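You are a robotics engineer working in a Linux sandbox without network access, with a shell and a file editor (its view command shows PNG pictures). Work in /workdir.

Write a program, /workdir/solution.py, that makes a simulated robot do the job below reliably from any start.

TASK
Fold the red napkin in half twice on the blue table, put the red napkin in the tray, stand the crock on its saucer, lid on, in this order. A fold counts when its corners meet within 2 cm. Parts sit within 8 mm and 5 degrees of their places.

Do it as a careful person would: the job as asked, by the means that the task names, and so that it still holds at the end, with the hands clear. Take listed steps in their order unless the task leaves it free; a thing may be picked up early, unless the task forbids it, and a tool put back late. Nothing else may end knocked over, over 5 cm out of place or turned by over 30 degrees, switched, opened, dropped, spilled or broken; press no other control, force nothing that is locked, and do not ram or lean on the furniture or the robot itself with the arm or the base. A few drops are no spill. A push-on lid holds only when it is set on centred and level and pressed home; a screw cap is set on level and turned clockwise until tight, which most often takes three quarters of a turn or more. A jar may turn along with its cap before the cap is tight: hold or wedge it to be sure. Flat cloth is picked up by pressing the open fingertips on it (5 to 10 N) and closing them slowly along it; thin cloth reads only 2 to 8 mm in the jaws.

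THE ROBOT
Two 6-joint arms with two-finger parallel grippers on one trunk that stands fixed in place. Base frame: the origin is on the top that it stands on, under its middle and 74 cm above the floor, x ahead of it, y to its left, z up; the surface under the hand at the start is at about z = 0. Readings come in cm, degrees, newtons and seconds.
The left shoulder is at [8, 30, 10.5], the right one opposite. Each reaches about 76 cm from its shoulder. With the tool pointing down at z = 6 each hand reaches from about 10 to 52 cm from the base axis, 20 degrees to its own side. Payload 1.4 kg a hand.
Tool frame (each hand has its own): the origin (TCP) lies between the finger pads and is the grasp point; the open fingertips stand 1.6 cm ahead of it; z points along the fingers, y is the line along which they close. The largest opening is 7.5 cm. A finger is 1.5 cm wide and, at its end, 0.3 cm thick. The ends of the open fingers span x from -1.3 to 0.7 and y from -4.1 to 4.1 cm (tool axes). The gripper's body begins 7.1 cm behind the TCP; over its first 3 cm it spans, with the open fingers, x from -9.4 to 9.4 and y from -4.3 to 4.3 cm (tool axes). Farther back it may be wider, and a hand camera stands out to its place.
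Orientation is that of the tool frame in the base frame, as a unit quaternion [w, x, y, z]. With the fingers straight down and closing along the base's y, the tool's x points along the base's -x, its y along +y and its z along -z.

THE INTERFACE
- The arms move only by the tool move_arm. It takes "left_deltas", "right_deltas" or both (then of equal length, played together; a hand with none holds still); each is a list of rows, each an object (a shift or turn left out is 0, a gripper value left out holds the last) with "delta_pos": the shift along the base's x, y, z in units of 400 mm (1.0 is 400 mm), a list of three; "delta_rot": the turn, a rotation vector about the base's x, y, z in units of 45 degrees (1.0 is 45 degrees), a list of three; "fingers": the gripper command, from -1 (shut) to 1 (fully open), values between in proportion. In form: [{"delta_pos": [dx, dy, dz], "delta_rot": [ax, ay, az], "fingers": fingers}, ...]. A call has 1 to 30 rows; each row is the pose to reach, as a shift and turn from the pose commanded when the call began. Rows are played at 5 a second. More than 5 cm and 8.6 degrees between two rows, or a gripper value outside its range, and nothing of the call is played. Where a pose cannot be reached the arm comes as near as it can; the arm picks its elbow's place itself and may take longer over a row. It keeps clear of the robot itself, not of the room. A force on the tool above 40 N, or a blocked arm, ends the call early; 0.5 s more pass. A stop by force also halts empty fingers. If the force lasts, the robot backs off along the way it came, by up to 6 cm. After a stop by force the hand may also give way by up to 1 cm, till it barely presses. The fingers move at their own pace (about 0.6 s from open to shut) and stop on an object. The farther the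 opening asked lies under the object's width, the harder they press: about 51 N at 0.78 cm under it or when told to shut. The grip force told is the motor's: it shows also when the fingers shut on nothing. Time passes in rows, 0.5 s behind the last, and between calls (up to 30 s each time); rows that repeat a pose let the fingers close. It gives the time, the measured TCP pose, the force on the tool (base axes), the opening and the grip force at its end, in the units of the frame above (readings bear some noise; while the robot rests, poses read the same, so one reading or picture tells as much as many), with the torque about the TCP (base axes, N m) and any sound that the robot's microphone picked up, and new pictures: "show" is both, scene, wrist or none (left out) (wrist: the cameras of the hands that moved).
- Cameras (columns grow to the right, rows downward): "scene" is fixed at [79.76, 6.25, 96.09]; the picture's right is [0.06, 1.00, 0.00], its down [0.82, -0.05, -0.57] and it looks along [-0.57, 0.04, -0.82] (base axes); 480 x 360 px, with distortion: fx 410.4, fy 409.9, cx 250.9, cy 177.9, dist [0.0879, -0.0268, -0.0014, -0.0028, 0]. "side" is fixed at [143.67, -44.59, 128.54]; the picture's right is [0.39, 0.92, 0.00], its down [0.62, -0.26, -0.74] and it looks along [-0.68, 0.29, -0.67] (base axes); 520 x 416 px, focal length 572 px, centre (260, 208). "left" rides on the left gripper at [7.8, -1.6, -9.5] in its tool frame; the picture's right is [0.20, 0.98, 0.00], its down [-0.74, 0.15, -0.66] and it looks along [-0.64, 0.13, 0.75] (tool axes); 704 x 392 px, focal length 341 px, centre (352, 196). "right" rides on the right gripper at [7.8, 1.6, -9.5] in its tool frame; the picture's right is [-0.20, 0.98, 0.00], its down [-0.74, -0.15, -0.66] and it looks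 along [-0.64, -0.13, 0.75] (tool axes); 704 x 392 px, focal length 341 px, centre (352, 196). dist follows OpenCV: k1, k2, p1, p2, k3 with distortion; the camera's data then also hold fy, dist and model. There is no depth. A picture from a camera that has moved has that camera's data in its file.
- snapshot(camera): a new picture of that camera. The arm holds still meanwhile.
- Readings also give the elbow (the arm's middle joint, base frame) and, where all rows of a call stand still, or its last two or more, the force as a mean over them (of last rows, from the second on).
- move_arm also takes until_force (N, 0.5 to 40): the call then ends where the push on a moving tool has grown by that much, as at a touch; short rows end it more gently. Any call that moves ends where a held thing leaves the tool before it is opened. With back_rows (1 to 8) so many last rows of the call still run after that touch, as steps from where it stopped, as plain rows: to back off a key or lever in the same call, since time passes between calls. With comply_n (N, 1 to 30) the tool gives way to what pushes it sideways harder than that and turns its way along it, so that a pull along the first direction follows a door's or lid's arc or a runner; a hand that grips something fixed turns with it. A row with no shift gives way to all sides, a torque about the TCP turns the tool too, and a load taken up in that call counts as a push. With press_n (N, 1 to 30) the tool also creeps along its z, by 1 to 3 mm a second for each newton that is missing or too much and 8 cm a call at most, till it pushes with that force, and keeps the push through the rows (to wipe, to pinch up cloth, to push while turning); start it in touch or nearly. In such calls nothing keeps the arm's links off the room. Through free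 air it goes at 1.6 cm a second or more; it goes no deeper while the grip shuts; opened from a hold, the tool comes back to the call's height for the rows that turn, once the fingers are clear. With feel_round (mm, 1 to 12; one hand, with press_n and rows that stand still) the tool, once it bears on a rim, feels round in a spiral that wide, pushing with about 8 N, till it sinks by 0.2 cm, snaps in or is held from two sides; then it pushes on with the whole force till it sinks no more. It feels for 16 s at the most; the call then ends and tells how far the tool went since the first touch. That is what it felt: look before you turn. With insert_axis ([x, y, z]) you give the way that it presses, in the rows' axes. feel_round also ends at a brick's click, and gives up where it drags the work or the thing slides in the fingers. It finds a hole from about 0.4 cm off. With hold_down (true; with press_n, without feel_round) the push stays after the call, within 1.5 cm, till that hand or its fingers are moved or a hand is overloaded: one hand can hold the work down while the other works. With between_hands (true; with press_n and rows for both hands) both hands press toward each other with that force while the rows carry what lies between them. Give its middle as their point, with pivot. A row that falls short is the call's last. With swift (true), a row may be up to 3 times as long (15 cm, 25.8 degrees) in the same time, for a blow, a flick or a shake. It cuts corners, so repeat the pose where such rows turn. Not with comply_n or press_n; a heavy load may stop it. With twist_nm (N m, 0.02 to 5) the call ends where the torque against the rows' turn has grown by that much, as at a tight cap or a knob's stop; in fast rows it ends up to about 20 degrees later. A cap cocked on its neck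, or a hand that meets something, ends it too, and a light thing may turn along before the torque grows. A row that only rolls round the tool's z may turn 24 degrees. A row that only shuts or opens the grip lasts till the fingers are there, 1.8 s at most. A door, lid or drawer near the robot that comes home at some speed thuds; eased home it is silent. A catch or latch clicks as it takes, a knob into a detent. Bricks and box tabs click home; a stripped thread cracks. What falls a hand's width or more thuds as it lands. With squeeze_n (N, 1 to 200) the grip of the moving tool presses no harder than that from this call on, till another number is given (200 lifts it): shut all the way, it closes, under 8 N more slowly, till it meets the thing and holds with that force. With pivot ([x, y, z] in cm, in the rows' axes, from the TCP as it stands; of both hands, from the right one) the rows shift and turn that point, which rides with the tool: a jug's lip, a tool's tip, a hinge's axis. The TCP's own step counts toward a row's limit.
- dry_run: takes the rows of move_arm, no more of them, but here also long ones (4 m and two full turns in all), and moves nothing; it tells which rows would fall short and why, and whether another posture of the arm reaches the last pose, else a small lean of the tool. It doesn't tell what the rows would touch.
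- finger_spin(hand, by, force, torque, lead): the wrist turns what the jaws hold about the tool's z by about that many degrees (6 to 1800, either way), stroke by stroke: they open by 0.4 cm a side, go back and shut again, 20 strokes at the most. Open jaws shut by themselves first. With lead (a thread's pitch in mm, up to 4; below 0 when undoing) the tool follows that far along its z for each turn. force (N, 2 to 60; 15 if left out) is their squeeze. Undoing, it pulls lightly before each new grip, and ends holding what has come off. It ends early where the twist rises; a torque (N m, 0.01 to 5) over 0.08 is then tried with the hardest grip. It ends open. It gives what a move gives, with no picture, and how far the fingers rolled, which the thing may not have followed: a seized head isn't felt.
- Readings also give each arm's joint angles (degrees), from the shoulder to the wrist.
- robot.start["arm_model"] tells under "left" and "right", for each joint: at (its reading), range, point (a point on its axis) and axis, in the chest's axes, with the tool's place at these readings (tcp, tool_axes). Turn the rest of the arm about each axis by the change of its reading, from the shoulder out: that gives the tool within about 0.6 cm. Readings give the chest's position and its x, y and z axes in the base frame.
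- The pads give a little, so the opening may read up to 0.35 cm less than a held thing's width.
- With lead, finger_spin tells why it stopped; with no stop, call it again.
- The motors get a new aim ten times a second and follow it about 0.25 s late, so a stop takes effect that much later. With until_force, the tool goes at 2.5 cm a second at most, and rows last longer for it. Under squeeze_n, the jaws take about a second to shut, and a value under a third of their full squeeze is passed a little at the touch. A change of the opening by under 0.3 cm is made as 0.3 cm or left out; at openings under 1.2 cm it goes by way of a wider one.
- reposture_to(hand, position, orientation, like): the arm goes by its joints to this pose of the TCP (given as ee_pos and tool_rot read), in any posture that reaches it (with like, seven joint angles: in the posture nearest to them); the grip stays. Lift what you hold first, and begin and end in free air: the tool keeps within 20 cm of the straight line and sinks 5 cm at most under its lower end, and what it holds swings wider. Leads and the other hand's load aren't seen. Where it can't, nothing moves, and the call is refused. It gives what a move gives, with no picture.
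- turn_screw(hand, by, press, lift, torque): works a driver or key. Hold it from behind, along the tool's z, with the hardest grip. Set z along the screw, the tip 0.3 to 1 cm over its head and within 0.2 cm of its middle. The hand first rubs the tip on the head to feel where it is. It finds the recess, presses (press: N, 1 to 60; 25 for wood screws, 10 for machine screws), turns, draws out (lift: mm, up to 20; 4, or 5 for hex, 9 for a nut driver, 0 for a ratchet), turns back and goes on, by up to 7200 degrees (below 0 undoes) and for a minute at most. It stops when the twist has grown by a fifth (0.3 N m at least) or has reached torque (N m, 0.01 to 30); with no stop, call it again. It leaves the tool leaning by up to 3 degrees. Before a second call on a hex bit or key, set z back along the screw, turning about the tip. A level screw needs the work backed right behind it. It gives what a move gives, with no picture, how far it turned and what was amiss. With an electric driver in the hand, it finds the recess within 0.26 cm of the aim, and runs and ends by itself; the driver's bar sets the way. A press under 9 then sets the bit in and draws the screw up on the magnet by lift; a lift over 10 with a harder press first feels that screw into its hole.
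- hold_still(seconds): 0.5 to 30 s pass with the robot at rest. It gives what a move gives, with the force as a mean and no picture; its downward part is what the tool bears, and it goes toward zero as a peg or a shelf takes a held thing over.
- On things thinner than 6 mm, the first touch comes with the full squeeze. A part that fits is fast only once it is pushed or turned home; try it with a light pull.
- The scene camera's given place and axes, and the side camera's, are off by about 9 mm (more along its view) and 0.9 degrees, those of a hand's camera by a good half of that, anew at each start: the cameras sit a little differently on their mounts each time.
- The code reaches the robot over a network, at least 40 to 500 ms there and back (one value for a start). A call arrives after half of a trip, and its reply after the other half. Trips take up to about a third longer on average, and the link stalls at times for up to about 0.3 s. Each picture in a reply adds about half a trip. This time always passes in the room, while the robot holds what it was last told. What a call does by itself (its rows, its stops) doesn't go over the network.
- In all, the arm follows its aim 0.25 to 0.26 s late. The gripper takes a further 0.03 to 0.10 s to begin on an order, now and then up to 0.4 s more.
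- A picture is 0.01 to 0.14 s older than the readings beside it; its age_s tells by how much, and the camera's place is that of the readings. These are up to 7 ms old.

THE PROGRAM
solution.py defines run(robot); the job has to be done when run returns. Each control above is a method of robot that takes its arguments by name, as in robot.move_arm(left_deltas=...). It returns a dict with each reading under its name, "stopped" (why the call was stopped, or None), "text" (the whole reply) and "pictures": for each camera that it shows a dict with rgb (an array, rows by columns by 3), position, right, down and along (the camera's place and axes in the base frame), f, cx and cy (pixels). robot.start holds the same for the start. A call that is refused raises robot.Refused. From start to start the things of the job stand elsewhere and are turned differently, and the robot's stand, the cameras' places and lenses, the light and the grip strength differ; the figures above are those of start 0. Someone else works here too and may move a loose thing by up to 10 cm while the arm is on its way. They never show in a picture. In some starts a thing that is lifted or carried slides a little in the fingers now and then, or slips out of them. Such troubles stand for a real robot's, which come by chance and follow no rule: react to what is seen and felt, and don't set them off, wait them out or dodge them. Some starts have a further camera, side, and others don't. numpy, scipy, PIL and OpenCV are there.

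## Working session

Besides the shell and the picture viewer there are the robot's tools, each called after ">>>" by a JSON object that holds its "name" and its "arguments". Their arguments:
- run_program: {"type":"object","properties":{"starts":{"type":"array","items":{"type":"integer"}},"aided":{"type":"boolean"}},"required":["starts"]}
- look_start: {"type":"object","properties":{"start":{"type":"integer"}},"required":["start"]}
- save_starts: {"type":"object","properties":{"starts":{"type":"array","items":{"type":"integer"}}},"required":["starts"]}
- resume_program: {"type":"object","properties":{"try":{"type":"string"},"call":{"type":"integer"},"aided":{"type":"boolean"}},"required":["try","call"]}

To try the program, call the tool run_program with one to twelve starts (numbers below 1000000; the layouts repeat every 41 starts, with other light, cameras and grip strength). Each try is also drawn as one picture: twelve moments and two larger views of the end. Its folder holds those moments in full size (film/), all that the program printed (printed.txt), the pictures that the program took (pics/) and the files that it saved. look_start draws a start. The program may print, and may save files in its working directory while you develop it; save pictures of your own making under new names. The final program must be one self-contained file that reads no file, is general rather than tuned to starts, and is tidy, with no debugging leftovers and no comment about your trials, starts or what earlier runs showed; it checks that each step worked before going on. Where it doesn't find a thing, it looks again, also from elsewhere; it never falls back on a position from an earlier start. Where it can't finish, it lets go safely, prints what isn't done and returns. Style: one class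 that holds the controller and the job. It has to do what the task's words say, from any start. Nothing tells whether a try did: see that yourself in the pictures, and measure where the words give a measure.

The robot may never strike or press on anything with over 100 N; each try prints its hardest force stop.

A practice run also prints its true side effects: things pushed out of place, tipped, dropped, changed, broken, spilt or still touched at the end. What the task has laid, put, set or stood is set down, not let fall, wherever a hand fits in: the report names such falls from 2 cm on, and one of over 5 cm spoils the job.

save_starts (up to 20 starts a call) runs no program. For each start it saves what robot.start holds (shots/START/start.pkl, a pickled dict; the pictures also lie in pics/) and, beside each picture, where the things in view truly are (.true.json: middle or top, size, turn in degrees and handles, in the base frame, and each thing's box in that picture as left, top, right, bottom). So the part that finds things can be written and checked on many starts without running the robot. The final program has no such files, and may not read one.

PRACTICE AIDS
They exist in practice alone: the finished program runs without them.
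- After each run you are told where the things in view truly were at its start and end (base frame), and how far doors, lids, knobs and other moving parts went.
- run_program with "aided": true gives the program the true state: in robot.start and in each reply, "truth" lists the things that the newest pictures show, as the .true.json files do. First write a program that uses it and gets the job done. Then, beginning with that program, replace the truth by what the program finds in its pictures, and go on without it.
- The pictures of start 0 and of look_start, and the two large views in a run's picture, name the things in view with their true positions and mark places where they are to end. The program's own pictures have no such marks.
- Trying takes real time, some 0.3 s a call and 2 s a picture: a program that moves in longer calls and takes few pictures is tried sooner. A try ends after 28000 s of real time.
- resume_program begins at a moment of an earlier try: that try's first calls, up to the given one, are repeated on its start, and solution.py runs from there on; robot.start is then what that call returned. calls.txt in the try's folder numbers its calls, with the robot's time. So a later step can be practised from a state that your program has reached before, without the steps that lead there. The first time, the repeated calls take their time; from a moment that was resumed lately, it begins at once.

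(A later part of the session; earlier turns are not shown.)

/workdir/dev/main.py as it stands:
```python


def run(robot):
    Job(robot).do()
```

```bash
cd /workdir; cp -r dev dev_bak060; wc -l dev/p*.py dev/main.py dev/x35.py dev/xh.py dev/dev_tail.py; cat dev/p6_fold.py
```

```text
   135 dev/p1_geom.py
   245 dev/p2_vision.py
   223 dev/p3_cloth.py
   409 dev/p4_base.py
   453 dev/p5_spread.py
   240 dev/p6_fold.py
   155 dev/p7_crock.py
    36 dev/p8_job.py
     4 dev/main.py
   100 dev/x35.py
    43 dev/xh.py
   176 dev/dev_tail.py
  2219 total

    # ------------------------------------------------------------ folding

    OVER = 0.8

    def carry_over(self, hands, way, goals):
        """Carry the pinched side over in an arc and let it go; goals() tells where the fingertips are to end by now."""
        def poses(hand, goal, stops):
            """The tool's x turns over with the cloth, but is kept from standing steeply."""
            start, x = starts[hand], first[hand]
            half, level = np.linalg.norm(goal - start) / 2, np.sign(x @ axis) * abs(x[:2] @ way) ** 3 * axis
            return [(vec(*(start + s * (goal - start)), max(z * half, 2.3)),
                     aligned(turn(axis, slope) @ x + math.sin(math.radians(slope)) * level, turn(axis, 30 * s) @ -UP))
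                    for s, z, slope in stops]
        axis, starts = np.cross(UP, vec(*way, 0)), {h: self.tip(h)[:2] for h in hands}
        first = {h: unit(self.pose(h)[1][:, 0] * (1, 1, 0)) for h in hands}
        for stops in (((0.2, 0.45, 60), (0.5, 0.9, 90)), ((0.75, 0.52, 120), (0.9, 0.25, 155), (1, 0, 180))):
            ways = {h: poses(h, goal, stops) for h, goal in goals().items()}
            self.carry(ways, step=2.2)
        turns = {h: self.true(h, self.aimed(h))[1] for h in hands}
        self.settle({h: (ways[h][-1][0] - 1.6 * R[:, 2], R) for h, R in turns.items()}, tries=2)
        self.let_go(hands, 3.0)

    def folded(self, guess, height):
        """The outline of the folded napkin, and its corners in the order of those guessed."""
        shape = self.map_napkin(HANDS, ring(guess.mean(0), 0.4 * sides(guess).max() + 4, height), sharp=6.0)
        box = corners(shape, self.axes[:, 0])
        box = min((np.roll(box, k, 0)[::step] for k in range(4) for step in (1, -1)), key=lambda b: np.linalg.norm(b - guess))
        self.loose = box[:1] if sides(guess).max() < 24 else box[list(FAR)]
        return shape, box

    def tug(self, corner, shift, inner):
        """Pinch the top layer a little way inside its corner, shift it and spread it out again."""
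        point = corner + 5 * inner
        for hand in sorted(HANDS, key=lambda h: abs(np.linalg.norm(point - BASE[h]) - 34)):
            R = self.stance(hand, point, inner, 4.0, REST[OTHER[hand]], askew=30)
            if R is not None:
                break
        else:
            return
        grips = {hand: Grip(point, R, inner)}
        self.rest(OTHER[hand])
        depth = self.press(grips, 4.0, within=0.2, firmer=-0.3)[hand]
        self.holding.add(hand)
        self.slide(grips, (3.1, 2.2, 1.3, 0, 0))
        p, R = self.pose(hand)
        self.nudge({hand: (depth + 1) * UP})
        self.nudge({hand: vec(*shift, 0)}, step=1.0)
        self.settle({hand: (vec(*(p[:2] + shift), self.pose(hand)[0][2]), R)}, 0.2, tries=1)
        self.nudge({hand: -(depth / 2 + 1) * UP}, step=1.0)
        self.slide(grips, np.linspace(1.3, 5.0, 4))
        self.holding.remove(hand)
        self.nudge({hand: 7 * UP})

    def align(self, box, hems, height):
        """Tug the top layer till its corners, whose hems are given, lie on those beneath; the outline's corners then."""
        size = vec(len(hems), 1) * SIDE / 2
        for left in reversed(range(6)):
            shape, box = self.folded(box, height)
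            misshapen = max(np.abs(sides(box) - size[[1, 0, 1, 0]]).max() - 0.3, ragged(shape.rim, box))
            found = {k: misfit(shape, box, k, hem, size) for k, hem in hems.items()}
            apart, k = max((9 if f is None else np.linalg.norm(f[1]), k) for k, f in found.items())
            if apart < (0.9 if left > 2 else 1.3) and misshapen < 1.5:
                return box
            if misshapen > 5 or not left:
                raise Unfinished("the napkin's corners do not meet")
            if 0.6 < apart < 9:
                self.tug(*found[k], diagonal(box, k))
            else:
                self.smooth([(box[k], diagonal(box, k))])

    def fold_once(self, square, grips):
        """Carry the near corners of the flat napkin over to the far ones, which the pinch draws along a little."""
        def goals():
            after = self.look("scene")
            found = [drift(before, after, p) for p in square[list(FAR)]]
            fit, shift = max(found, key=lambda f: f[0])
            if fit > 0.8:
                ends.append(square[list(FAR)] + [s if f > 0.8 and np.linalg.norm(s - shift) < 2.2 else shift for f, s in found])
            if not ends:
                raise Unfinished("the napkin has left its place")
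            return {h: ends[-1].mean(0) + (side * span / 2, -3.1) @ square_to(ends[-1], way) for h, side in zip(HANDS, (1, -1))}
        way, ends = unit(square[0] + square[3] - square[1] - square[2]), []
        self.rest(*HANDS)
        before = self.look("scene")
        self.take_side(grips)
        span = np.linalg.norm(self.tip("left") - self.tip("right"))
        if span < SIDE - 4.5:
            raise Unfinished("the napkin was not taken by its corners")
        self.carry_over(HANDS, way, goals)
        self.loose = ends[-1]
        return ends[-1][[0, 0, 1, 1]] - np.outer((0, 1, 1, 0), SIDE / 2 * square_to(ends[-1], way)[1])

    def awkward(self, hand, points):
        return np.maximum(0, np.abs(np.linalg.norm(np.reshape(points, (-1, 2)) - BASE[hand], axis=1) - 33) - 9).sum()

    def shifts(self, box):
        """The shifts by which the folded napkin can be slid over the table, each with a cost for the way and the place."""
        found, room = [], self.clearance(border(box)).min()
        for shift in sorted(2.0 * (np.indices((17, 17)).reshape(2, -1).T - 8), key=np.linalg.norm):
            passing = [self.clearance(border(box + s * shift)).min() for s in (0.25, 0.5, 0.75, 1)]
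            if not shift.any() or min(passing) > min(0.5, room - 1) and self.margin(box + shift) > 0:
                found.append((shift, 3 * max(0, 3.5 - passing[-1]) + 0.1 * np.linalg.norm(shift) + 3 * shift.any()))
        return found

    def haul(self, hand, point):
        """How awkward it is for a hand to take the napkin at a point and bring it to the tray."""
        return self.awkward(hand, point) + 3 * max(0, np.linalg.norm(self.places["tray"][:2] - BASE[hand]) - 52)

    def second_fold(self, box, shifts):
        """The best way to fold the doubled napkin after one of these shifts: shift, hand, grip, and which corners go to which."""
        options = []
        for n, (shift, cost) in enumerate(shifts):
            middle = box.mean(0) + shift
            cost += min(self.haul(h, middle) for h in HANDS) / 2
            for ks in ((0, 1, 3, 2), (3, 2, 0, 1)):
                ends = (box[list(ks)] + shift).reshape(2, 2, 2).mean(1)
                facing = unit(ends[0] - middle) @ unit(self.places["tray"][:2] - middle)
                options += [(cost + self.awkward(h, ends) + 40 * max(0, 0.3 - facing), n, h, ks) for h in HANDS]
        for _, n, hand, ks in sorted(options):
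            start, end = (box[list(ks)] + shifts[n][0]).reshape(2, 2, 2)
            way, rested = square_to(start, end[0] - start[0])[1], REST[OTHER[hand]]
            grip = self.edge_grip(hand, start.mean(0), way, 6.0, 2, other=rested, askew=10)
            if grip and self.stance(hand, end.mean(0) - 4 * way, way, 3.0, rested, askew=10) is not None:
                return shifts[n][0], hand, grip, ks
        raise Unfinished("the doubled napkin is out of reach")

    def trail(self, hand, box):
        """The best way to draw the quartered napkin by its closed corner into the tray: cost, places and headings."""
        tray, inner = self.places["tray"], diagonal(box, 2)
        spot = box[2] + NIP * inner
        last, bend, back, first, ahead = np.reshape(np.meshgrid(
            tray[2] + np.arange(45, 360, 90), np.arange(-80, 81, 40), (10, 20, 32), np.arange(-70, 71, 35), (5, 14, 26)), (5, -1))
        ways = np.array([toward(last)])
        for _ in range(3):
            end = tray[:2] + (11.9 - NIP) * ways[-1]
            path = bezier([spot, spot + ahead[:, None] * toward(heading(-inner) + first), end - back[:, None] * toward(last + bend), end], 25)
            ways = trailing(path, -inner, 14.0)
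        across = ways[..., ::-1] * (-1, 1)
        cloth = np.array([path + (NIP - a) * ways + b * across for a, b in ((0, 0), (5.5, 5.5), (5.5, -5.5), (11, 11), (11, -11), (13, 0), (21, 0))])
        steps, arm = np.diff(path, axis=0), path - BASE[hand]
        lengths, reach = np.linalg.norm(steps, axis=2), np.linalg.norm(arm, axis=2)
        yaws = np.degrees(np.unwrap(np.arctan2(ways[..., 1], ways[..., 0]), axis=0))
        rolls = yaws - np.degrees(np.arctan2(arm[..., 1], arm[..., 0]))
        room = np.min([self.clearance(cloth, ("crock", "lid")), self.edge_distance(cloth) + 4,
                       1 + distance_to("saucer", self.places["saucer"], cloth) / 5], axis=(0, 1))
        cost = 0.05 * lengths.sum(0) + 0.02 * np.abs(np.diff(yaws, axis=0)).sum(0)
        cost += 6 * np.maximum(distance_to("tray", tray, cloth[:, -1]).max(0) + 3.2, 0)
        cost += (lengths * np.maximum(np.minimum(room[0], 1.5) - room[1:], 0)).sum(0)
        cost += 3 * np.maximum(0.2 * lengths - (steps * ways[:-1]).sum(2), 0).sum(0)
        cost += 2 * np.maximum(np.abs(reach - 38) - 19, 0).max(0) + 0.2 * np.maximum(np.ptp(rolls, axis=0) - 150, 0)
        best = cost.argmin()
        return cost[best], path[:, best], yaws[:, best], rolls[0, best] - (rolls[:, best].max() + rolls[:, best].min()) / 2

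    def tray_grip(self, box, shifts):
        """The best way to take the quartered napkin to the tray after one of these shifts: shift, hand, grip and trail."""
        inner, options = diagonal(box, 2), []
        near = sorted(shifts, key=lambda s: s[1] + min(self.haul(h, box[2] + s[0]) for h in HANDS))
        for shift, cost in shifts[:1] + near[:60:6]:
            for hand in HANDS:
                point, across = box[2] + shift + NIP * inner, vec(-inner[1], inner[0])
                least = 8 * shift.any() + cost * shift.any() + self.haul(hand, point) / 2
                if least < min([o[0] for o in options], default=60):
                    toil, path, yaws, roll = self.trail(hand, box + shift)
                    R = self.stance(hand, point, across, 6.5, REST[OTHER[hand]], askew=10, roll=roll)
                    if R is not None:
                        options.append((least + toil, shift, hand, Grip(point, R, across), path, yaws))
        if not options:
            raise Unfinished("the folded napkin is out of reach")
        return min(options, key=lambda o: o[0])[1:]

    def shove(self, box, shift):
        """Slide the folded napkin over the table with the fingertips; where its corners should be then."""
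        point, across = box.mean(0) + 2.5 * unit(shift), unit(box[0] - box[3])
        for hand in sorted(HANDS, key=lambda h: np.linalg.norm(point - BASE[h])):
            R = self.stance(hand, point, across, 7.5, REST[OTHER[hand]], askew=30)
            if R is not None:
                self.rest(OTHER[hand])
                depth = self.press({hand: Grip(point, R, across)}, 7.5)[hand]
                self.nudge({hand: vec(*shift, 0)}, step=1.2)
                self.nudge({hand: (7 + depth) * UP})
                return box + shift
        return box

    def square_up(self, box, hems):
        """Bring the doubled napkin to a good place for its second fold, stroke its corners flat and make them meet."""
        for k in range(3):
            shift = self.second_fold(box, self.shifts(box))[0]
            if k and not shift.any():
                break
            box = self.folded(self.shove(box, shift) if shift.any() else box, 0.6)[1]
        self.smooth([(box[k], diagonal(box, k)) for k in FAR])
        return self.align(box, {0: hems[[0, 1]], 3: hems[[2, 1]]}, 0.6)

    def fold_again(self, box, hems):
        """Carry one end of the doubled napkin over to the other.

        Gives its corners then, from the open one along that end, and the hems of the corner that lies on top.
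        """
        _, hand, grip, ks = self.second_fold(box, [(np.zeros(2), 0)])
        start, end = box[list(ks)].reshape(2, 2, 2)
        self.rest(OTHER[hand])
        spot = self.pinch({hand: grip}, 6.0, within=0.15)[hand][:2]
        if self.width(hand) <= 0.11:
            raise Unfinished("the doubled napkin could not be pinched")
        way = square_to(start + end, grip.way)[1]
        goal = end[0] + (square_to(start, way) @ (spot - start[0]) * (1, -1) + (0.2, self.OVER)) @ square_to(end, way)
        self.carry_over([hand], way, lambda: {hand: goal})
        box, hem = np.vstack([end, end[::-1] - SIDE / 2 * way]), hems[[min(ks[0], 2), 3]]
        self.smooth([(end.mean(0) - 0.8 * way, -way)])
        self.smooth([(box[0], diagonal(box, 0))])
        return self.align(box, {0: hem}, 1.0), hem

    def to_tray(self, box, hem):
        """Nip the quartered napkin's closed corner from both sides and draw it over the rim into the middle of the tray."""
        self.locate("tray", self.nearer_hand("tray"))
        shift, hand, grip, path, yaws = self.tray_grip(box, self.shifts(box))
        if shift.any():
            box = self.folded(self.shove(box, shift), 1.0)[1]
            _, hand, grip, path, yaws = self.tray_grip(box, [(np.zeros(2), 0)])
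        self.rest(OTHER[hand])
        self.pinch({hand: grip}, 6.5, share=0, within=0.15, firmer=-0.4)
        if self.width(hand) <= 0.11:
            raise Unfinished("the folded napkin could not be pinched")
        turns = heading(self.pose(hand)[1][:, 1]) - 90 + yaws - yaws[0]
        heights = np.minimum(1.5 + np.linalg.norm(path - path[-1], axis=1) / 2, 5.5)
        heights = np.maximum(heights, 10 - np.maximum(self.clearance(path, ("crock", "lid")) - 4, 0) * 2)
        self.carry({hand: [(vec(*path[k], heights[k]), tool(turns[k])) for k in range(2, 25, 2)]}, step=2.0)
        self.let_go([hand], 3.0)
        box = self.folded(self.places["tray"][:2] + (box - box.mean(0)) @ turn(UP, yaws[0] - yaws[-1])[:2, :2], 1.6)[1]
        box = self.align(box, {0: hem}, 1.6)
        if distance_to("tray", self.places["tray"], box).max() > -0.6:
            raise Unfinished("the napkin did not get into the tray")
        return box

    def fold_and_store(self):
        shape, square, grips = self.spread()
        pattern = hems(shape, square)
        box = self.square_up(self.fold_once(square, grips), pattern)
        return self.to_tray(*self.fold_again(box, pattern))
```

```bash
cd /workdir; cat dev/p5_spread.py
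```

```text
    # ------------------------------------------------------------ room on the table

    def clearance(self, xy, things=STUFF):
        """Level distance from points to the nearest of these things or part of the robot's stand."""
        gaps = [distance_to(n, self.places[n], xy) for n in things] + [np.linalg.norm(xy, axis=-1) - 6]
        for hand in HANDS:
            local = np.abs(xy - BASE[hand]) - (4.5, 10)
            gaps.append(np.linalg.norm(np.maximum(local, 0), axis=-1) + np.minimum(local.max(-1), 0))
        return np.min(gaps, axis=0)

    def crockery(self):
        """The crock and the lid as balls."""
        return np.array([[*self.places["crock"][:2], 2, 6.5], [*self.places["lid"][:2], 0, 4.5]])

    def room(self, things):
        """The coarse map's points, and their distance from these things and the table's edge."""
        xy = plane(MAP_ORIGIN, MAP_STEP, MAP_SHAPE, 0)[..., :2]
        room = np.minimum(self.clearance(xy, things), self.inside + 1.5)
        return xy, np.where((self.inside > -1) & (xy[..., 0] > 0), room, -50).astype(np.float32)

    def edge_distance(self, xy):
        """How far these points lie inside the table's edge."""
        cells = np.moveaxis((xy - MAP_ORIGIN) / MAP_STEP, -1, 0)
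        return ndimage.map_coordinates(self.inside, cells, order=1, mode="nearest")

    def margin(self, xy):
        return self.edge_distance(np.reshape(xy, (-1, 2))).min()

    def best_zone(self, things):
        """Merit, middle and turn of the best square among these things on which to lay the napkin out."""
        xy, room = self.room(things)
        grid = (np.indices((91, 91)) - 45.0).transpose(1, 2, 0) * MAP_STEP
        best = (-np.inf,)
        for angle in range(-50, 51, 5):
            axes = turn(UP, angle)[:2, :2]
            score = cv2.erode(room, (np.abs(grid @ axes).max(2) <= SIDE / 2).astype(np.uint8))
            score = np.minimum(score, 4) + 2 * np.minimum(score, 0)
            for hand, side in zip(HANDS, (1, -1)):
                near, far = (np.linalg.norm(xy + axes @ (u, 14 * side) - BASE[hand], axis=2) for u in (-14, 14))
                score = score - 0.1 * np.maximum(far - 46, 0) - 0.7 * np.maximum(np.maximum(near, far) - 57, 0)
                score = score - 0.25 * np.maximum(18 - near, 0)
                arm = xy + axes @ (-14, 14 * side) - BASE[hand]
                along = np.clip(-(arm @ BASE[hand]) / (arm ** 2).sum(2).clip(1), 0, 1)
                score = score - 0.4 * np.maximum(16 - np.linalg.norm(BASE[hand] + along[..., None] * arm, axis=2), 0)
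            best = max(best, (score.max() - abs(angle) / 15, *xy[np.unravel_index(score.argmax(), score.shape)], angle))
        return best

    def plan_zone(self):
        """Choose that square; the things that have to make way for it."""
        options = []
        for movable in ((), ("lid",), ("crock",), ("lid", "crock")):
            merit, *zone = self.best_zone([n for n in STUFF if n not in movable])
            options.append((merit - 4 * len(movable), zone, movable))
            if max(options)[0] > 3 - 4 * max(1, len(movable)):
                break
        merit, zone, movable = max(options)
        self.middle, self.axes = vec(*zone[:2], 0), turn(UP, zone[2])
        self.near = min(HANDS, key=lambda h: np.linalg.norm(self.middle[:2] - BASE[h]))
        self.far = OTHER[self.near]
        return movable

    def at(self, ahead, aside, z, hand):
        """A point given from the middle of that square; aside counts toward this hand's side."""
        return self.middle + self.axes @ vec(ahead, aside if hand == "left" else -aside, z)

    # ------------------------------------------------------------ handling cloth

    def hidden(self, camera):
        """Balls of the arms that stand between a camera and the table."""
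        return [ball for h in HANDS for ball in body(h, self.angles(h) + self.errors[h][:6])[:6 if h == camera else None]
                if h != camera or ball[2] < 15]

    def map_napkin(self, hands, guess, matters=None, sharp=3.2):
        """Picture the napkin, which should lie about a ring of points, till its outline is known where it matters."""
        points = plane(guess.mean(0)[:2] - CELL * CELLS / 2, CELL, (CELLS, CELLS), guess[0, 2])
        evidence, red = np.zeros((2, CELLS, CELLS)), np.zeros((CELLS, CELLS))
        used = {h: [] for h in hands}
        wanted = guess
        for k in range(4):
            hand = min(hands, key=lambda h: np.linalg.norm(wanted.mean(0)[:2] - BASE[h]) + 12 * len(used[h]))
            used[hand].append(self.lookout(hand, wanted, 0.0, used[hand]))
            views = self.visit({hand: used[hand][-1]}, 0.0)
            if not k:
                views.append(self.look("scene"))
                self.watch(views[-1])
            for view in views:
                new = cloth_evidence(view, points, self.hidden(view["name"]))
                evidence, red = np.maximum(evidence, new[:2]), np.where(new[0] > evidence[0], new[2], red)
            mask = silhouette(*evidence)
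            if mask.sum() * CELL ** 2 > 30:
                edge = cv2.morphologyEx(mask, cv2.MORPH_GRADIENT, np.ones((7, 7), np.uint8)) > 0
                wanted = points[edge & (evidence.max(0) < sharp)]
                wanted = wanted[matters(wanted[:, :2])] if matters else wanted
                if len(wanted) < 40:
                    break
        if mask.sum() * CELL ** 2 <= 30:
            raise Unfinished("the napkin is not to be seen")
        self.places["napkin"] = points[mask > 0].mean(0)
        return shape_of(points[..., :2], mask, red)

    def stance(self, hand, point, across, opening, other=None, askew=90, roll=0, overhang=-0.3, slant=(0, 0)):
        """The tool's turn for a pinch at a point, closing as nearly along a direction as it can; or None."""
        others = body(OTHER[hand], self.aimed(OTHER[hand]) if other is None else other)
        options = []
        for step in range(0, 360, 10):
            yaw, off = heading(across) + 90 + step, abs(wrap(step, 180))
            fingers = point + np.outer((-1, 1), turn(UP, yaw)[:2, 1]) * opening / 2
            rim = distance_to("tray", self.places["tray"], np.vstack([fingers, fingers + 1.2 * turn(UP, yaw)[:2, 0]]))
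            room = min(self.clearance(fingers, RIMS).min() - 1, self.margin(fingers) + overhang, max(rim.min() - 0.9, -rim.max() - 1.8))
            cost = off / 20 + abs(wrap(yaw - heading(point - BASE[hand]) - roll)) / 100 + 3 * max(0, 1.0 - room)
            if off <= askew and room > 0.3:
                options += [(cost + abs(lean - turn(UP, yaw)[:2, 0] @ slant) / 15, yaw, lean) for lean in range(-30, 41, 5)]
        for cost, yaw, lean in sorted(options):
            R = tool(yaw, lean)
            low, high = (self.exactly(hand, vec(*point, z) - 1.6 * R[:, 2], R) for z in (-1, 4))
            if low is not None and high is not None and gap(low, others) > APART and gap(low[6:-1], self.crockery()) > 0.5:
                return R
        return None

    def edge_grip(self, hand, edge, way, opening, layers=1, **options):
        """The grip with one finger on the cloth and one on the table beside its edge; or None."""
        point = edge + opening / 4 * way
        R = self.stance(hand, point, way, opening, **options)
        return None if R is None else Grip(point, dipped(R, -6.5 * (layers + 2 * math.hypot(*R[:2, 2])) / opening * way), way)

    def both(self, grip):
        """Grips for the two hands at once, by a function of a hand and the other's posture; or None."""
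        grips, other = {}, REST[self.near]
        for hand in (self.far, self.near):
            grips[hand] = grip(hand, other)
            if grips[hand] is None:
                return None
            other = self.command(hand, vec(*grips[hand].point, 1.5), grips[hand].turn)
        return grips

    def nudge(self, shifts, step=2.5, **options):
        """Shift the hands' aims, keeping what settle() has made up for."""
        ways = {}
        for hand, shift in shifts.items():
            p, R = self.true(hand, self.aimed(hand))
            ways[hand] = [(p + shift, R)]
        return self.glide(ways, step=step, **options)

    def tip(self, hand):
        p, R = self.pose(hand)
        return p + 1.6 * R[:, 2]

    def level(self, xy):
        """Height of what lies under a point: the table or the tray's floor."""
        return 0.6 if distance_to("tray", self.places["tray"], xy[:2]) < 0 else 0.0

    def press(self, grips, opening, within=0.3, firmer=0.0):
        """Set the fingertips down at each hand's point and turn, and press; how far they were sent below the touch."""
        # A leaning finger touches with its edge and slides ahead; the arm gives, which raises the finger farther from its base.
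        touch = {h: vec(*(xy - 1.5 * R[:2, 2]), self.level(xy) + 0.5 * abs(R[2, 0])) for h, (xy, R, _) in grips.items()}
        turns = {h: dipped(R, (1.1 + 2 * firmer) * unit(xy - BASE[h])) for h, (xy, R, _) in grips.items()}
        above = lambda z: {h: (touch[h] + z * UP - 1.6 * R[:, 2], R) for h, R in turns.items()}
        self.swing({h: self.command(h, *self.within_reach(h, *pose)) for h, pose in above(9).items()}, {h: opening for h in grips})
        self.glide({h: [pose] for h, pose in above(2.5).items()}, step=3.0)
        self.settle(above(2.5), within, tries=2)
        if any(np.linalg.norm((self.tip(h) - touch[h])[:2]) > 1.2 for h in grips):
            self.nudge({h: 7 * UP for h in grips})
            raise Unfinished("a hand did not get to the napkin")
        depth = {h: 0.3 + firmer + 0.024 * np.linalg.norm(grip.point - BASE[h]) for h, grip in grips.items()}
        self.nudge({h: (touch[h][2] - depth[h] - self.tip(h)[2]) * UP for h in grips}, step=0.8)
        more = {h: min(0.7, (10 - self.state[h + "_force"][2]) / 8) for h in grips if self.state[h + "_force"][2] < 7}
        if more:
            self.nudge({h: -d * UP for h, d in more.items()})
        return {h: d + more.get(h, 0) for h, d in depth.items()}

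    def slide(self, grips, widths, share=0.5):
        """Take the pressed fingers through these openings while the one farther into the cloth stays; where that one is."""
        tracks, spots = {}, {}
        for hand, grip in grips.items():
            p, R = self.true(hand, self.aimed(hand))
            inner = R[:, 1] * np.sign(R[:2, 1] @ grip.way) * (1, 1, 0)
            spots[hand] = self.tip(hand) + self.jaws[hand] / 2 * inner
            q, tracks[hand] = self.aimed(hand), []
            for width in widths:
                ahead = self.posture(hand, p + share * (self.jaws[hand] - width) * inner, R)
                q = q if ahead is None or np.abs(ahead - q).max() > 6.5 else ahead
                tracks[hand].append(q)
        self.play(tracks, {h: widths for h in grips})
        return spots

    def pinch(self, grips, opening, share=0.5, **options):
        """Press the open fingertips on the cloth, shut them slowly and lift a little; where the cloth was taken."""
        depth = self.press(grips, opening, **options)
        self.holding.update(grips)
        widths = np.linspace(opening, 1.3, math.ceil((opening - 1.3) / (1.1 if share else 1.5)) + 1)[1:]
        spots = self.slide(grips, np.r_[widths, [0] * (3 if share else 1)], share)
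        self.nudge({h: vec(*2 * share * grip.way, 2.5 + depth[h]) for h, grip in grips.items()})
        return spots

    def holds(self, hand):
        return self.jaws[hand] == 0 and self.width(hand) > 0.04

    def let_go(self, hands, opening=4.0):
        """Open, draw the fingers back and make sure that no cloth has stayed on them."""
        low = {h: self.pose(h) for h in hands}
        ways = {h: [(p - 4 * R[:, 2] + z * UP, R) for z in (0, 5)] for h, (p, R) in low.items()}
        self.holding.difference_update(hands)
        for attempt in range(4):
            self.hold({h: opening for h in hands})
            self.glide({h: [self.within_reach(h, *pose) for pose in ways[h]] for h in hands}, step=3.0)
            self.hold({h: 0 for h in hands})
            hands = [h for h in hands if self.holds(h)]
            if not hands:
                return
            self.glide({h: [(low[h][0] + UP, low[h][1])] for h in hands}, step=3.0)
            opening = (1.5, 7.5, 4.0, 4.0)[attempt]
        raise Unfinished("the napkin clings to a finger")

    def carry(self, ways, step=4.0, rest=0):
        """Take the fingertips that hold the napkin through these points, each with the tool's turn if the arm reaches so."""
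        poses = {h: [] for h in ways}
        for stop in zip(*ways.values()):
            shift = self.leeway([(h, p - 1.6 * R[:, 2], R) for h, (p, R) in zip(ways, stop)])
            for hand, (p, R) in zip(ways, stop):
                R = self.true(hand, self.command(hand, p + shift - 1.6 * R[:, 2], R))[1]
                poses[hand].append((p + shift - 1.6 * R[:, 2], R))
        self.glide(poses, step=step, rest=rest)
        if self.state["stopped"] or not all(map(self.holds, ways)):
            raise Unfinished("the napkin slipped out of the fingers")

    def radial(self, hand, p, lean=15):
        return tool(heading(p[:2] - BASE[hand]), lean)

    def put_down(self):
        """Lower whatever the hands may still hold of the napkin onto the table, and clear them."""
        hands = sorted(self.holding)
        idle = [h for h in HANDS if h not in hands]
        if idle:
            self.nudge({h: max(0.1, 10 - self.tip(h)[2]) * UP for h in idle})
            self.rest(*idle)
        if hands:
            if max(self.tip(h)[2] for h in hands) > 7:
                ends = {h: self.at(-5, 11, 3, h) for h in hands}
                self.glide({h: [(p + 1.6 * UP, self.radial(h, p))] for h, p in ends.items()})
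            self.let_go(hands)

    # ------------------------------------------------------------ laying the napkin out

    def take(self, hand, shape, merit, inset=0.0, missed=0, **options):
        """Pinch the napkin at, or so far inside, the best tip of its outline that can be got at; where it is held."""
        for opening, layers in ((4.0, 1), (5.0, 1.8), (6.0, 2.5), (4.5, 0.7), (7.0, 2.0))[missed:]:
            score = merit(shape.rim) + 6 * pointed(shape)
            for _ in range(12):
                tip = shape.rim[score.argmax()]
                way = inward(shape, tip)
                grip = self.edge_grip(hand, tip + inset * way, way, opening, 0 if inset else layers, **options)
                if grip:
                    break
                score[np.linalg.norm(shape.rim - tip, axis=1) < 3] -= 100
            else:
                break
            spot = self.pinch({hand: grip}, opening)[hand]
            if self.width(hand) > 0.11:
                return spot
            self.let_go([hand])
            shape = self.map_napkin([hand], ring(tip, 8, 0.3), lambda xy: np.linalg.norm(xy - tip, axis=1) < 9)
        raise Unfinished("the napkin could not be pinched")

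    def stretch(self, middle, turns, span):
        """Draw the hands apart until the cloth between them is taut; the span at which it is."""
        while True:
            self.carry({h: [(middle + self.axes[:, 1] * side * span / 2, turns[h])] for h, side in zip(HANDS, (1, -1))}, rest=1)
            got = (self.tip("left") - self.tip("right")) @ self.axes[:, 1]
            if span - got > 2.5 or span > 39.5:
                return got
            span += 4.5

    def lay_out(self, square=False):
        """Lift the napkin with both hands and lay it on the table toward the robot; how far apart they hold it.

        If they hold two neighbouring corners squarely, the tools turn with the cloth, so that its edge stays straight.
        """
        def pair(ahead, z, span):
            edge = max(12, span / 2)
            return {self.far: self.at(ahead, edge, z, self.far), self.near: self.at(ahead, edge - span, z, self.far)}

        def turns(slope):
            if not square:
                return {h: self.radial(h, self.at(-5, 12, 0, h)) for h in HANDS}
            down, across = turn(self.axes[:, 1], slope) @ self.axes[:, 0], {h: self.middle - self.at(0, 1, 0, h) for h in HANDS}
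            return {h: aligned(sense[h] * (across[h] - down), -UP) for h in HANDS}

        def through(*stops, **options):
            self.carry({h: [(pair(ahead, z, span)[h], turns(slope)[h]) for ahead, z, slope in stops] for h in HANDS}, **options)
        tips = {h: self.tip(h) for h in HANDS}
        sense = {h: np.sign(self.pose(h)[1][:, 0] @ (tips[OTHER[h]] - tips[h])) for h in HANDS}
        span = np.linalg.norm((tips["left"] - tips["right"])[:2])
        raised = pair(4, 33, span - 2)
        self.carry({h: [(vec(*(0.96 * tips[h] + 0.04 * tips[OTHER[h]])[:2], 16), self.pose(h)[1]), (raised[h], turns(90)[h])]
                    for h in HANDS})
        span = self.stretch(sum(raised.values()) / 2, turns(90), span + 2) + 0.3
        deep, low = (29, 1.5) if span < 33 else (25, 3.5)
        first, last = deep - 5, -13.5
        while np.linalg.norm(pair(first, 0, span)[self.far][:2] - BASE[self.far]) > 71:
            first -= 1
        last += max(0, self.leeway([(h, p + 1.6 * UP, turns(0)[h]) for h, p in pair(last, low, span).items()])[0])
        through((first, deep + 3, 90), rest=3)
        # Unless it is to stay, the far side is drawn in further, to where it is easily pinched.
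        rise = 0 if square else 2 * max(0, last + deep - 11)
        through((first - 3, deep - 1, 80), (last + 9, 8 + rise / 2, 40), (last, low + rise, 0), (last, low, 0), step=3.0)
        return span

    def lift_heap(self, hand, shape):
        """Take the napkin by a part that sticks out or, if it is folded, by its top layer, and let it hang."""
        def merit(rim):
            cramped = 3 * np.maximum(4 - np.abs(self.clearance(rim)), 0)
            reach = np.linalg.norm(rim - BASE[hand], axis=1)
            return np.linalg.norm(rim - rim.mean(0), axis=1) - cramped - np.maximum(np.abs(reach - 36) - 16, 0)
        self.rest(OTHER[hand])
        loose, self.loose = self.loose, None
        if loose is None:
            here = self.take(hand, shape, merit)
        else:
            here = self.take(hand, shape, lambda rim: -np.linalg.norm(rim - nearest(loose, BASE[hand]), axis=1), inset=2.8)
        self.carry({hand: [(vec(*(0.8 * here + 0.2 * self.middle)[:2], 30), self.radial(hand, here))]})

    def draw_out(self, shape):
        """Let the heap hang from one hand and trail it on the table; the other hand takes the corner that hung lowest."""
        near, far = self.near, self.far
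        if np.linalg.norm(shape.rim - BASE[near], axis=1).min() > 50:
            self.lift_heap(far, shape)
            self.carry({far: [(p, self.radial(far, self.middle)) for p in (self.at(0, 12, 42, far), self.at(0, -3, 4, far))]})
            self.let_go([far])
            self.rest(far)
            shape = self.map_napkin([near], ring(self.middle, 12, 0.3))
        self.lift_heap(near, shape)
        top, end = self.at(2, 24, 40, far), self.at(-4, -20, 9, far)
        self.carry({near: [(p, self.radial(near, top)) for p in (self.at(2, 10, 45, far), top)]}, rest=3)
        self.carry({near: [(end, tool(0.6 * heading(top - end) + 0.4 * heading(end[:2] - BASE[near]), 25))]})
        way = unit((top - end)[:2])
        shape = self.map_napkin([far], ring(self.at(0, 5, 0, far), 9, 0.3), lambda xy: (xy - end[:2]) @ way > 12)
        self.take(far, shape, lambda rim: rim @ way)

    def take_next(self, shape, way):
        """With the free hand take the corner, one side's length from the held one, that lies farthest along a way."""
        held = self.tip(self.far)[:2]

        def merit(rim):
            return rim @ way - 3 * np.maximum(np.abs(np.linalg.norm(rim - held, axis=1) - 26.5) - 5, 0)
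        self.take(self.near, shape, merit)

    def side_corners(self, shape, ks):
        """The tips of the outline at two corners, if they are a side's length apart with straight cloth between; else None."""
        box = corners(shape, self.axes[:, 0])
        a, b = box[list(ks)]
        along = unit(a - b)
        edge = shape.rim[np.abs((shape.rim - a) @ (-along[1], along[0])) < 8]
        if abs(np.linalg.norm(a - b) - SIDE) < 2.5 and blunt(shape, (a, b)).max() < 2.8 and ragged(edge, box) < 2 and shape.area > 550:
            return {"left": nearest(shape.rim, a), "right": nearest(shape.rim, b)}
        return None

    def open_out(self):
        """Lay the napkin out from both hands, going from corner to corner till it hangs by one of its sides."""
        ahead = self.axes[:2, 0]
        for again in (True, True, True, False):
            span = self.lay_out()
            self.let_go([self.near])
            held = self.tip(self.far)[:2]
            shape = self.map_napkin([self.near], ring(self.at(6, 0, 0, self.far), 15, 0.3), lambda xy: (xy - held) @ ahead > 10)
            if not again or (span < SIDE + 3 or shape.area > 700) and self.side_corners(shape, FAR):
                break
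            self.take_next(shape, ahead)
        self.let_go([self.far])

    def side_grips(self, shape, tips):
        """Grips on two neighbouring corners, rolled so that the tools can turn with the cloth; or None."""
        return self.both(lambda h, other: self.edge_grip(h, tips[h], inward(shape, tips[h]), 4.0, other=other,
                                                         askew=50, roll=self.roll(h)))

    def roll(self, hand):
        return math.copysign(90, (self.at(0, 14, 0, hand)[:2] - BASE[hand]) @ self.axes[:2, 1])

    def take_side(self, grips):
        """Take two neighbouring corners, one with each hand."""
        self.pinch(grips, 4.0, share=0)
        for hand in [h for h in HANDS if self.width(h) <= 0.11]:
            self.let_go([hand])
            point = grips[hand].point
            shape = self.map_napkin([hand], ring(point, 8, 0.3), lambda xy: np.linalg.norm(xy - point, axis=1) < 9)
            self.take(hand, shape, lambda rim: -np.linalg.norm(rim - point, axis=1), roll=self.roll(hand))

    def stroke(self, grips):
        """One finger of each hand holds the cloth down while the other slides out toward its edge."""
        self.rest(*[h for h in HANDS if h not in grips])
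        depth = self.press(grips, 1.3)
        self.slide(grips, np.linspace(1.3, 7.0, 6)[1:], share=0.65)
        self.nudge({h: (6 + depth[h]) * UP for h in grips})

    def smooth(self, ends):
        """Stroke the cloth flat toward these ends, each a point and the way into the cloth; two at once if the hands reach."""
        def grip(hand, end, inner, other):
            for angle in (0, 20, -20, 40, -40):
                way = turn(UP, angle)[:2, :2] @ inner
                R = self.stance(hand, end + 1.7 * inner + 0.5 * way, way, 6.0, other, askew=10, overhang=9)
                if R is not None and self.margin(end + 5 * way) > 0.8:
                    return Grip(end + 1.7 * inner + 3.5 * way, dipped(R, 1.8 * way), way)
            return None
        grips = len(ends) == 2 and self.both(lambda h, other: grip(h, *ends[HANDS.index(h)], other))
        if grips:
            return self.stroke(grips)
        for end, inner in ends:
            for hand in sorted(HANDS, key=lambda h: abs(np.linalg.norm(end - BASE[h]) - 36)):
                found = grip(hand, end, inner, REST[OTHER[hand]])
                if found:
                    self.stroke({hand: found})
                    break

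    def lies_flat(self, shape, box):
        return np.abs(sides(box) - SIDE).max() < 1.5 and blunt(shape, box).max() < 2.6 and ragged(shape.rim, box) < 1.6

    def spread(self):
        """Lay the napkin out flat; its outline, its corners and the grips for its first fold."""
        guess, order, strokes = ring(self.places["napkin"], 11, 0.3), [FAR, NEAR], 0
        for _ in range(16):
            shape = self.map_napkin(HANDS, guess)
            if self.disturbed:
                self.make_room()
                continue
            box, guess = corners(shape, self.axes[:, 0]), ring(self.middle, 19, 0.3)
            tips = {ks: self.side_corners(shape, ks) for ks in order}
            grips = {ks: tips[ks] and self.side_grips(shape, tips[ks]) for ks in order}
            if grips[NEAR] and self.lies_flat(shape, box):
                curled = blunt(shape, box) > (1.0, 1.4, 9)[strokes]
                if not curled.any():
                    return shape, box, grips[NEAR]
                for ks in (FAR, NEAR):
                    self.smooth([(box[k], diagonal(box, k)) for k in ks if curled[k]])
                strokes += 1
                continue
            strokes = 0
            if any(grips.values()):
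                order.sort(key=lambda ks: not grips[ks])
                self.take_side(grips[order[0]])
                self.lay_out(square=True)
                self.let_go(HANDS, 3.0)
                order.reverse()
                continue
            if shape.area > 650:
                across = unit((self.at(0, -1, 0, self.far) - self.middle)[:2])
                self.rest(self.near)
                self.take(self.far, shape, lambda rim: rim @ (0.5 * self.axes[:2, 0] - across))
                self.take_next(shape, across)
            else:
                self.draw_out(shape)
            self.open_out()
            order = [FAR, NEAR]
        raise Unfinished("the napkin would not lie flat")
```

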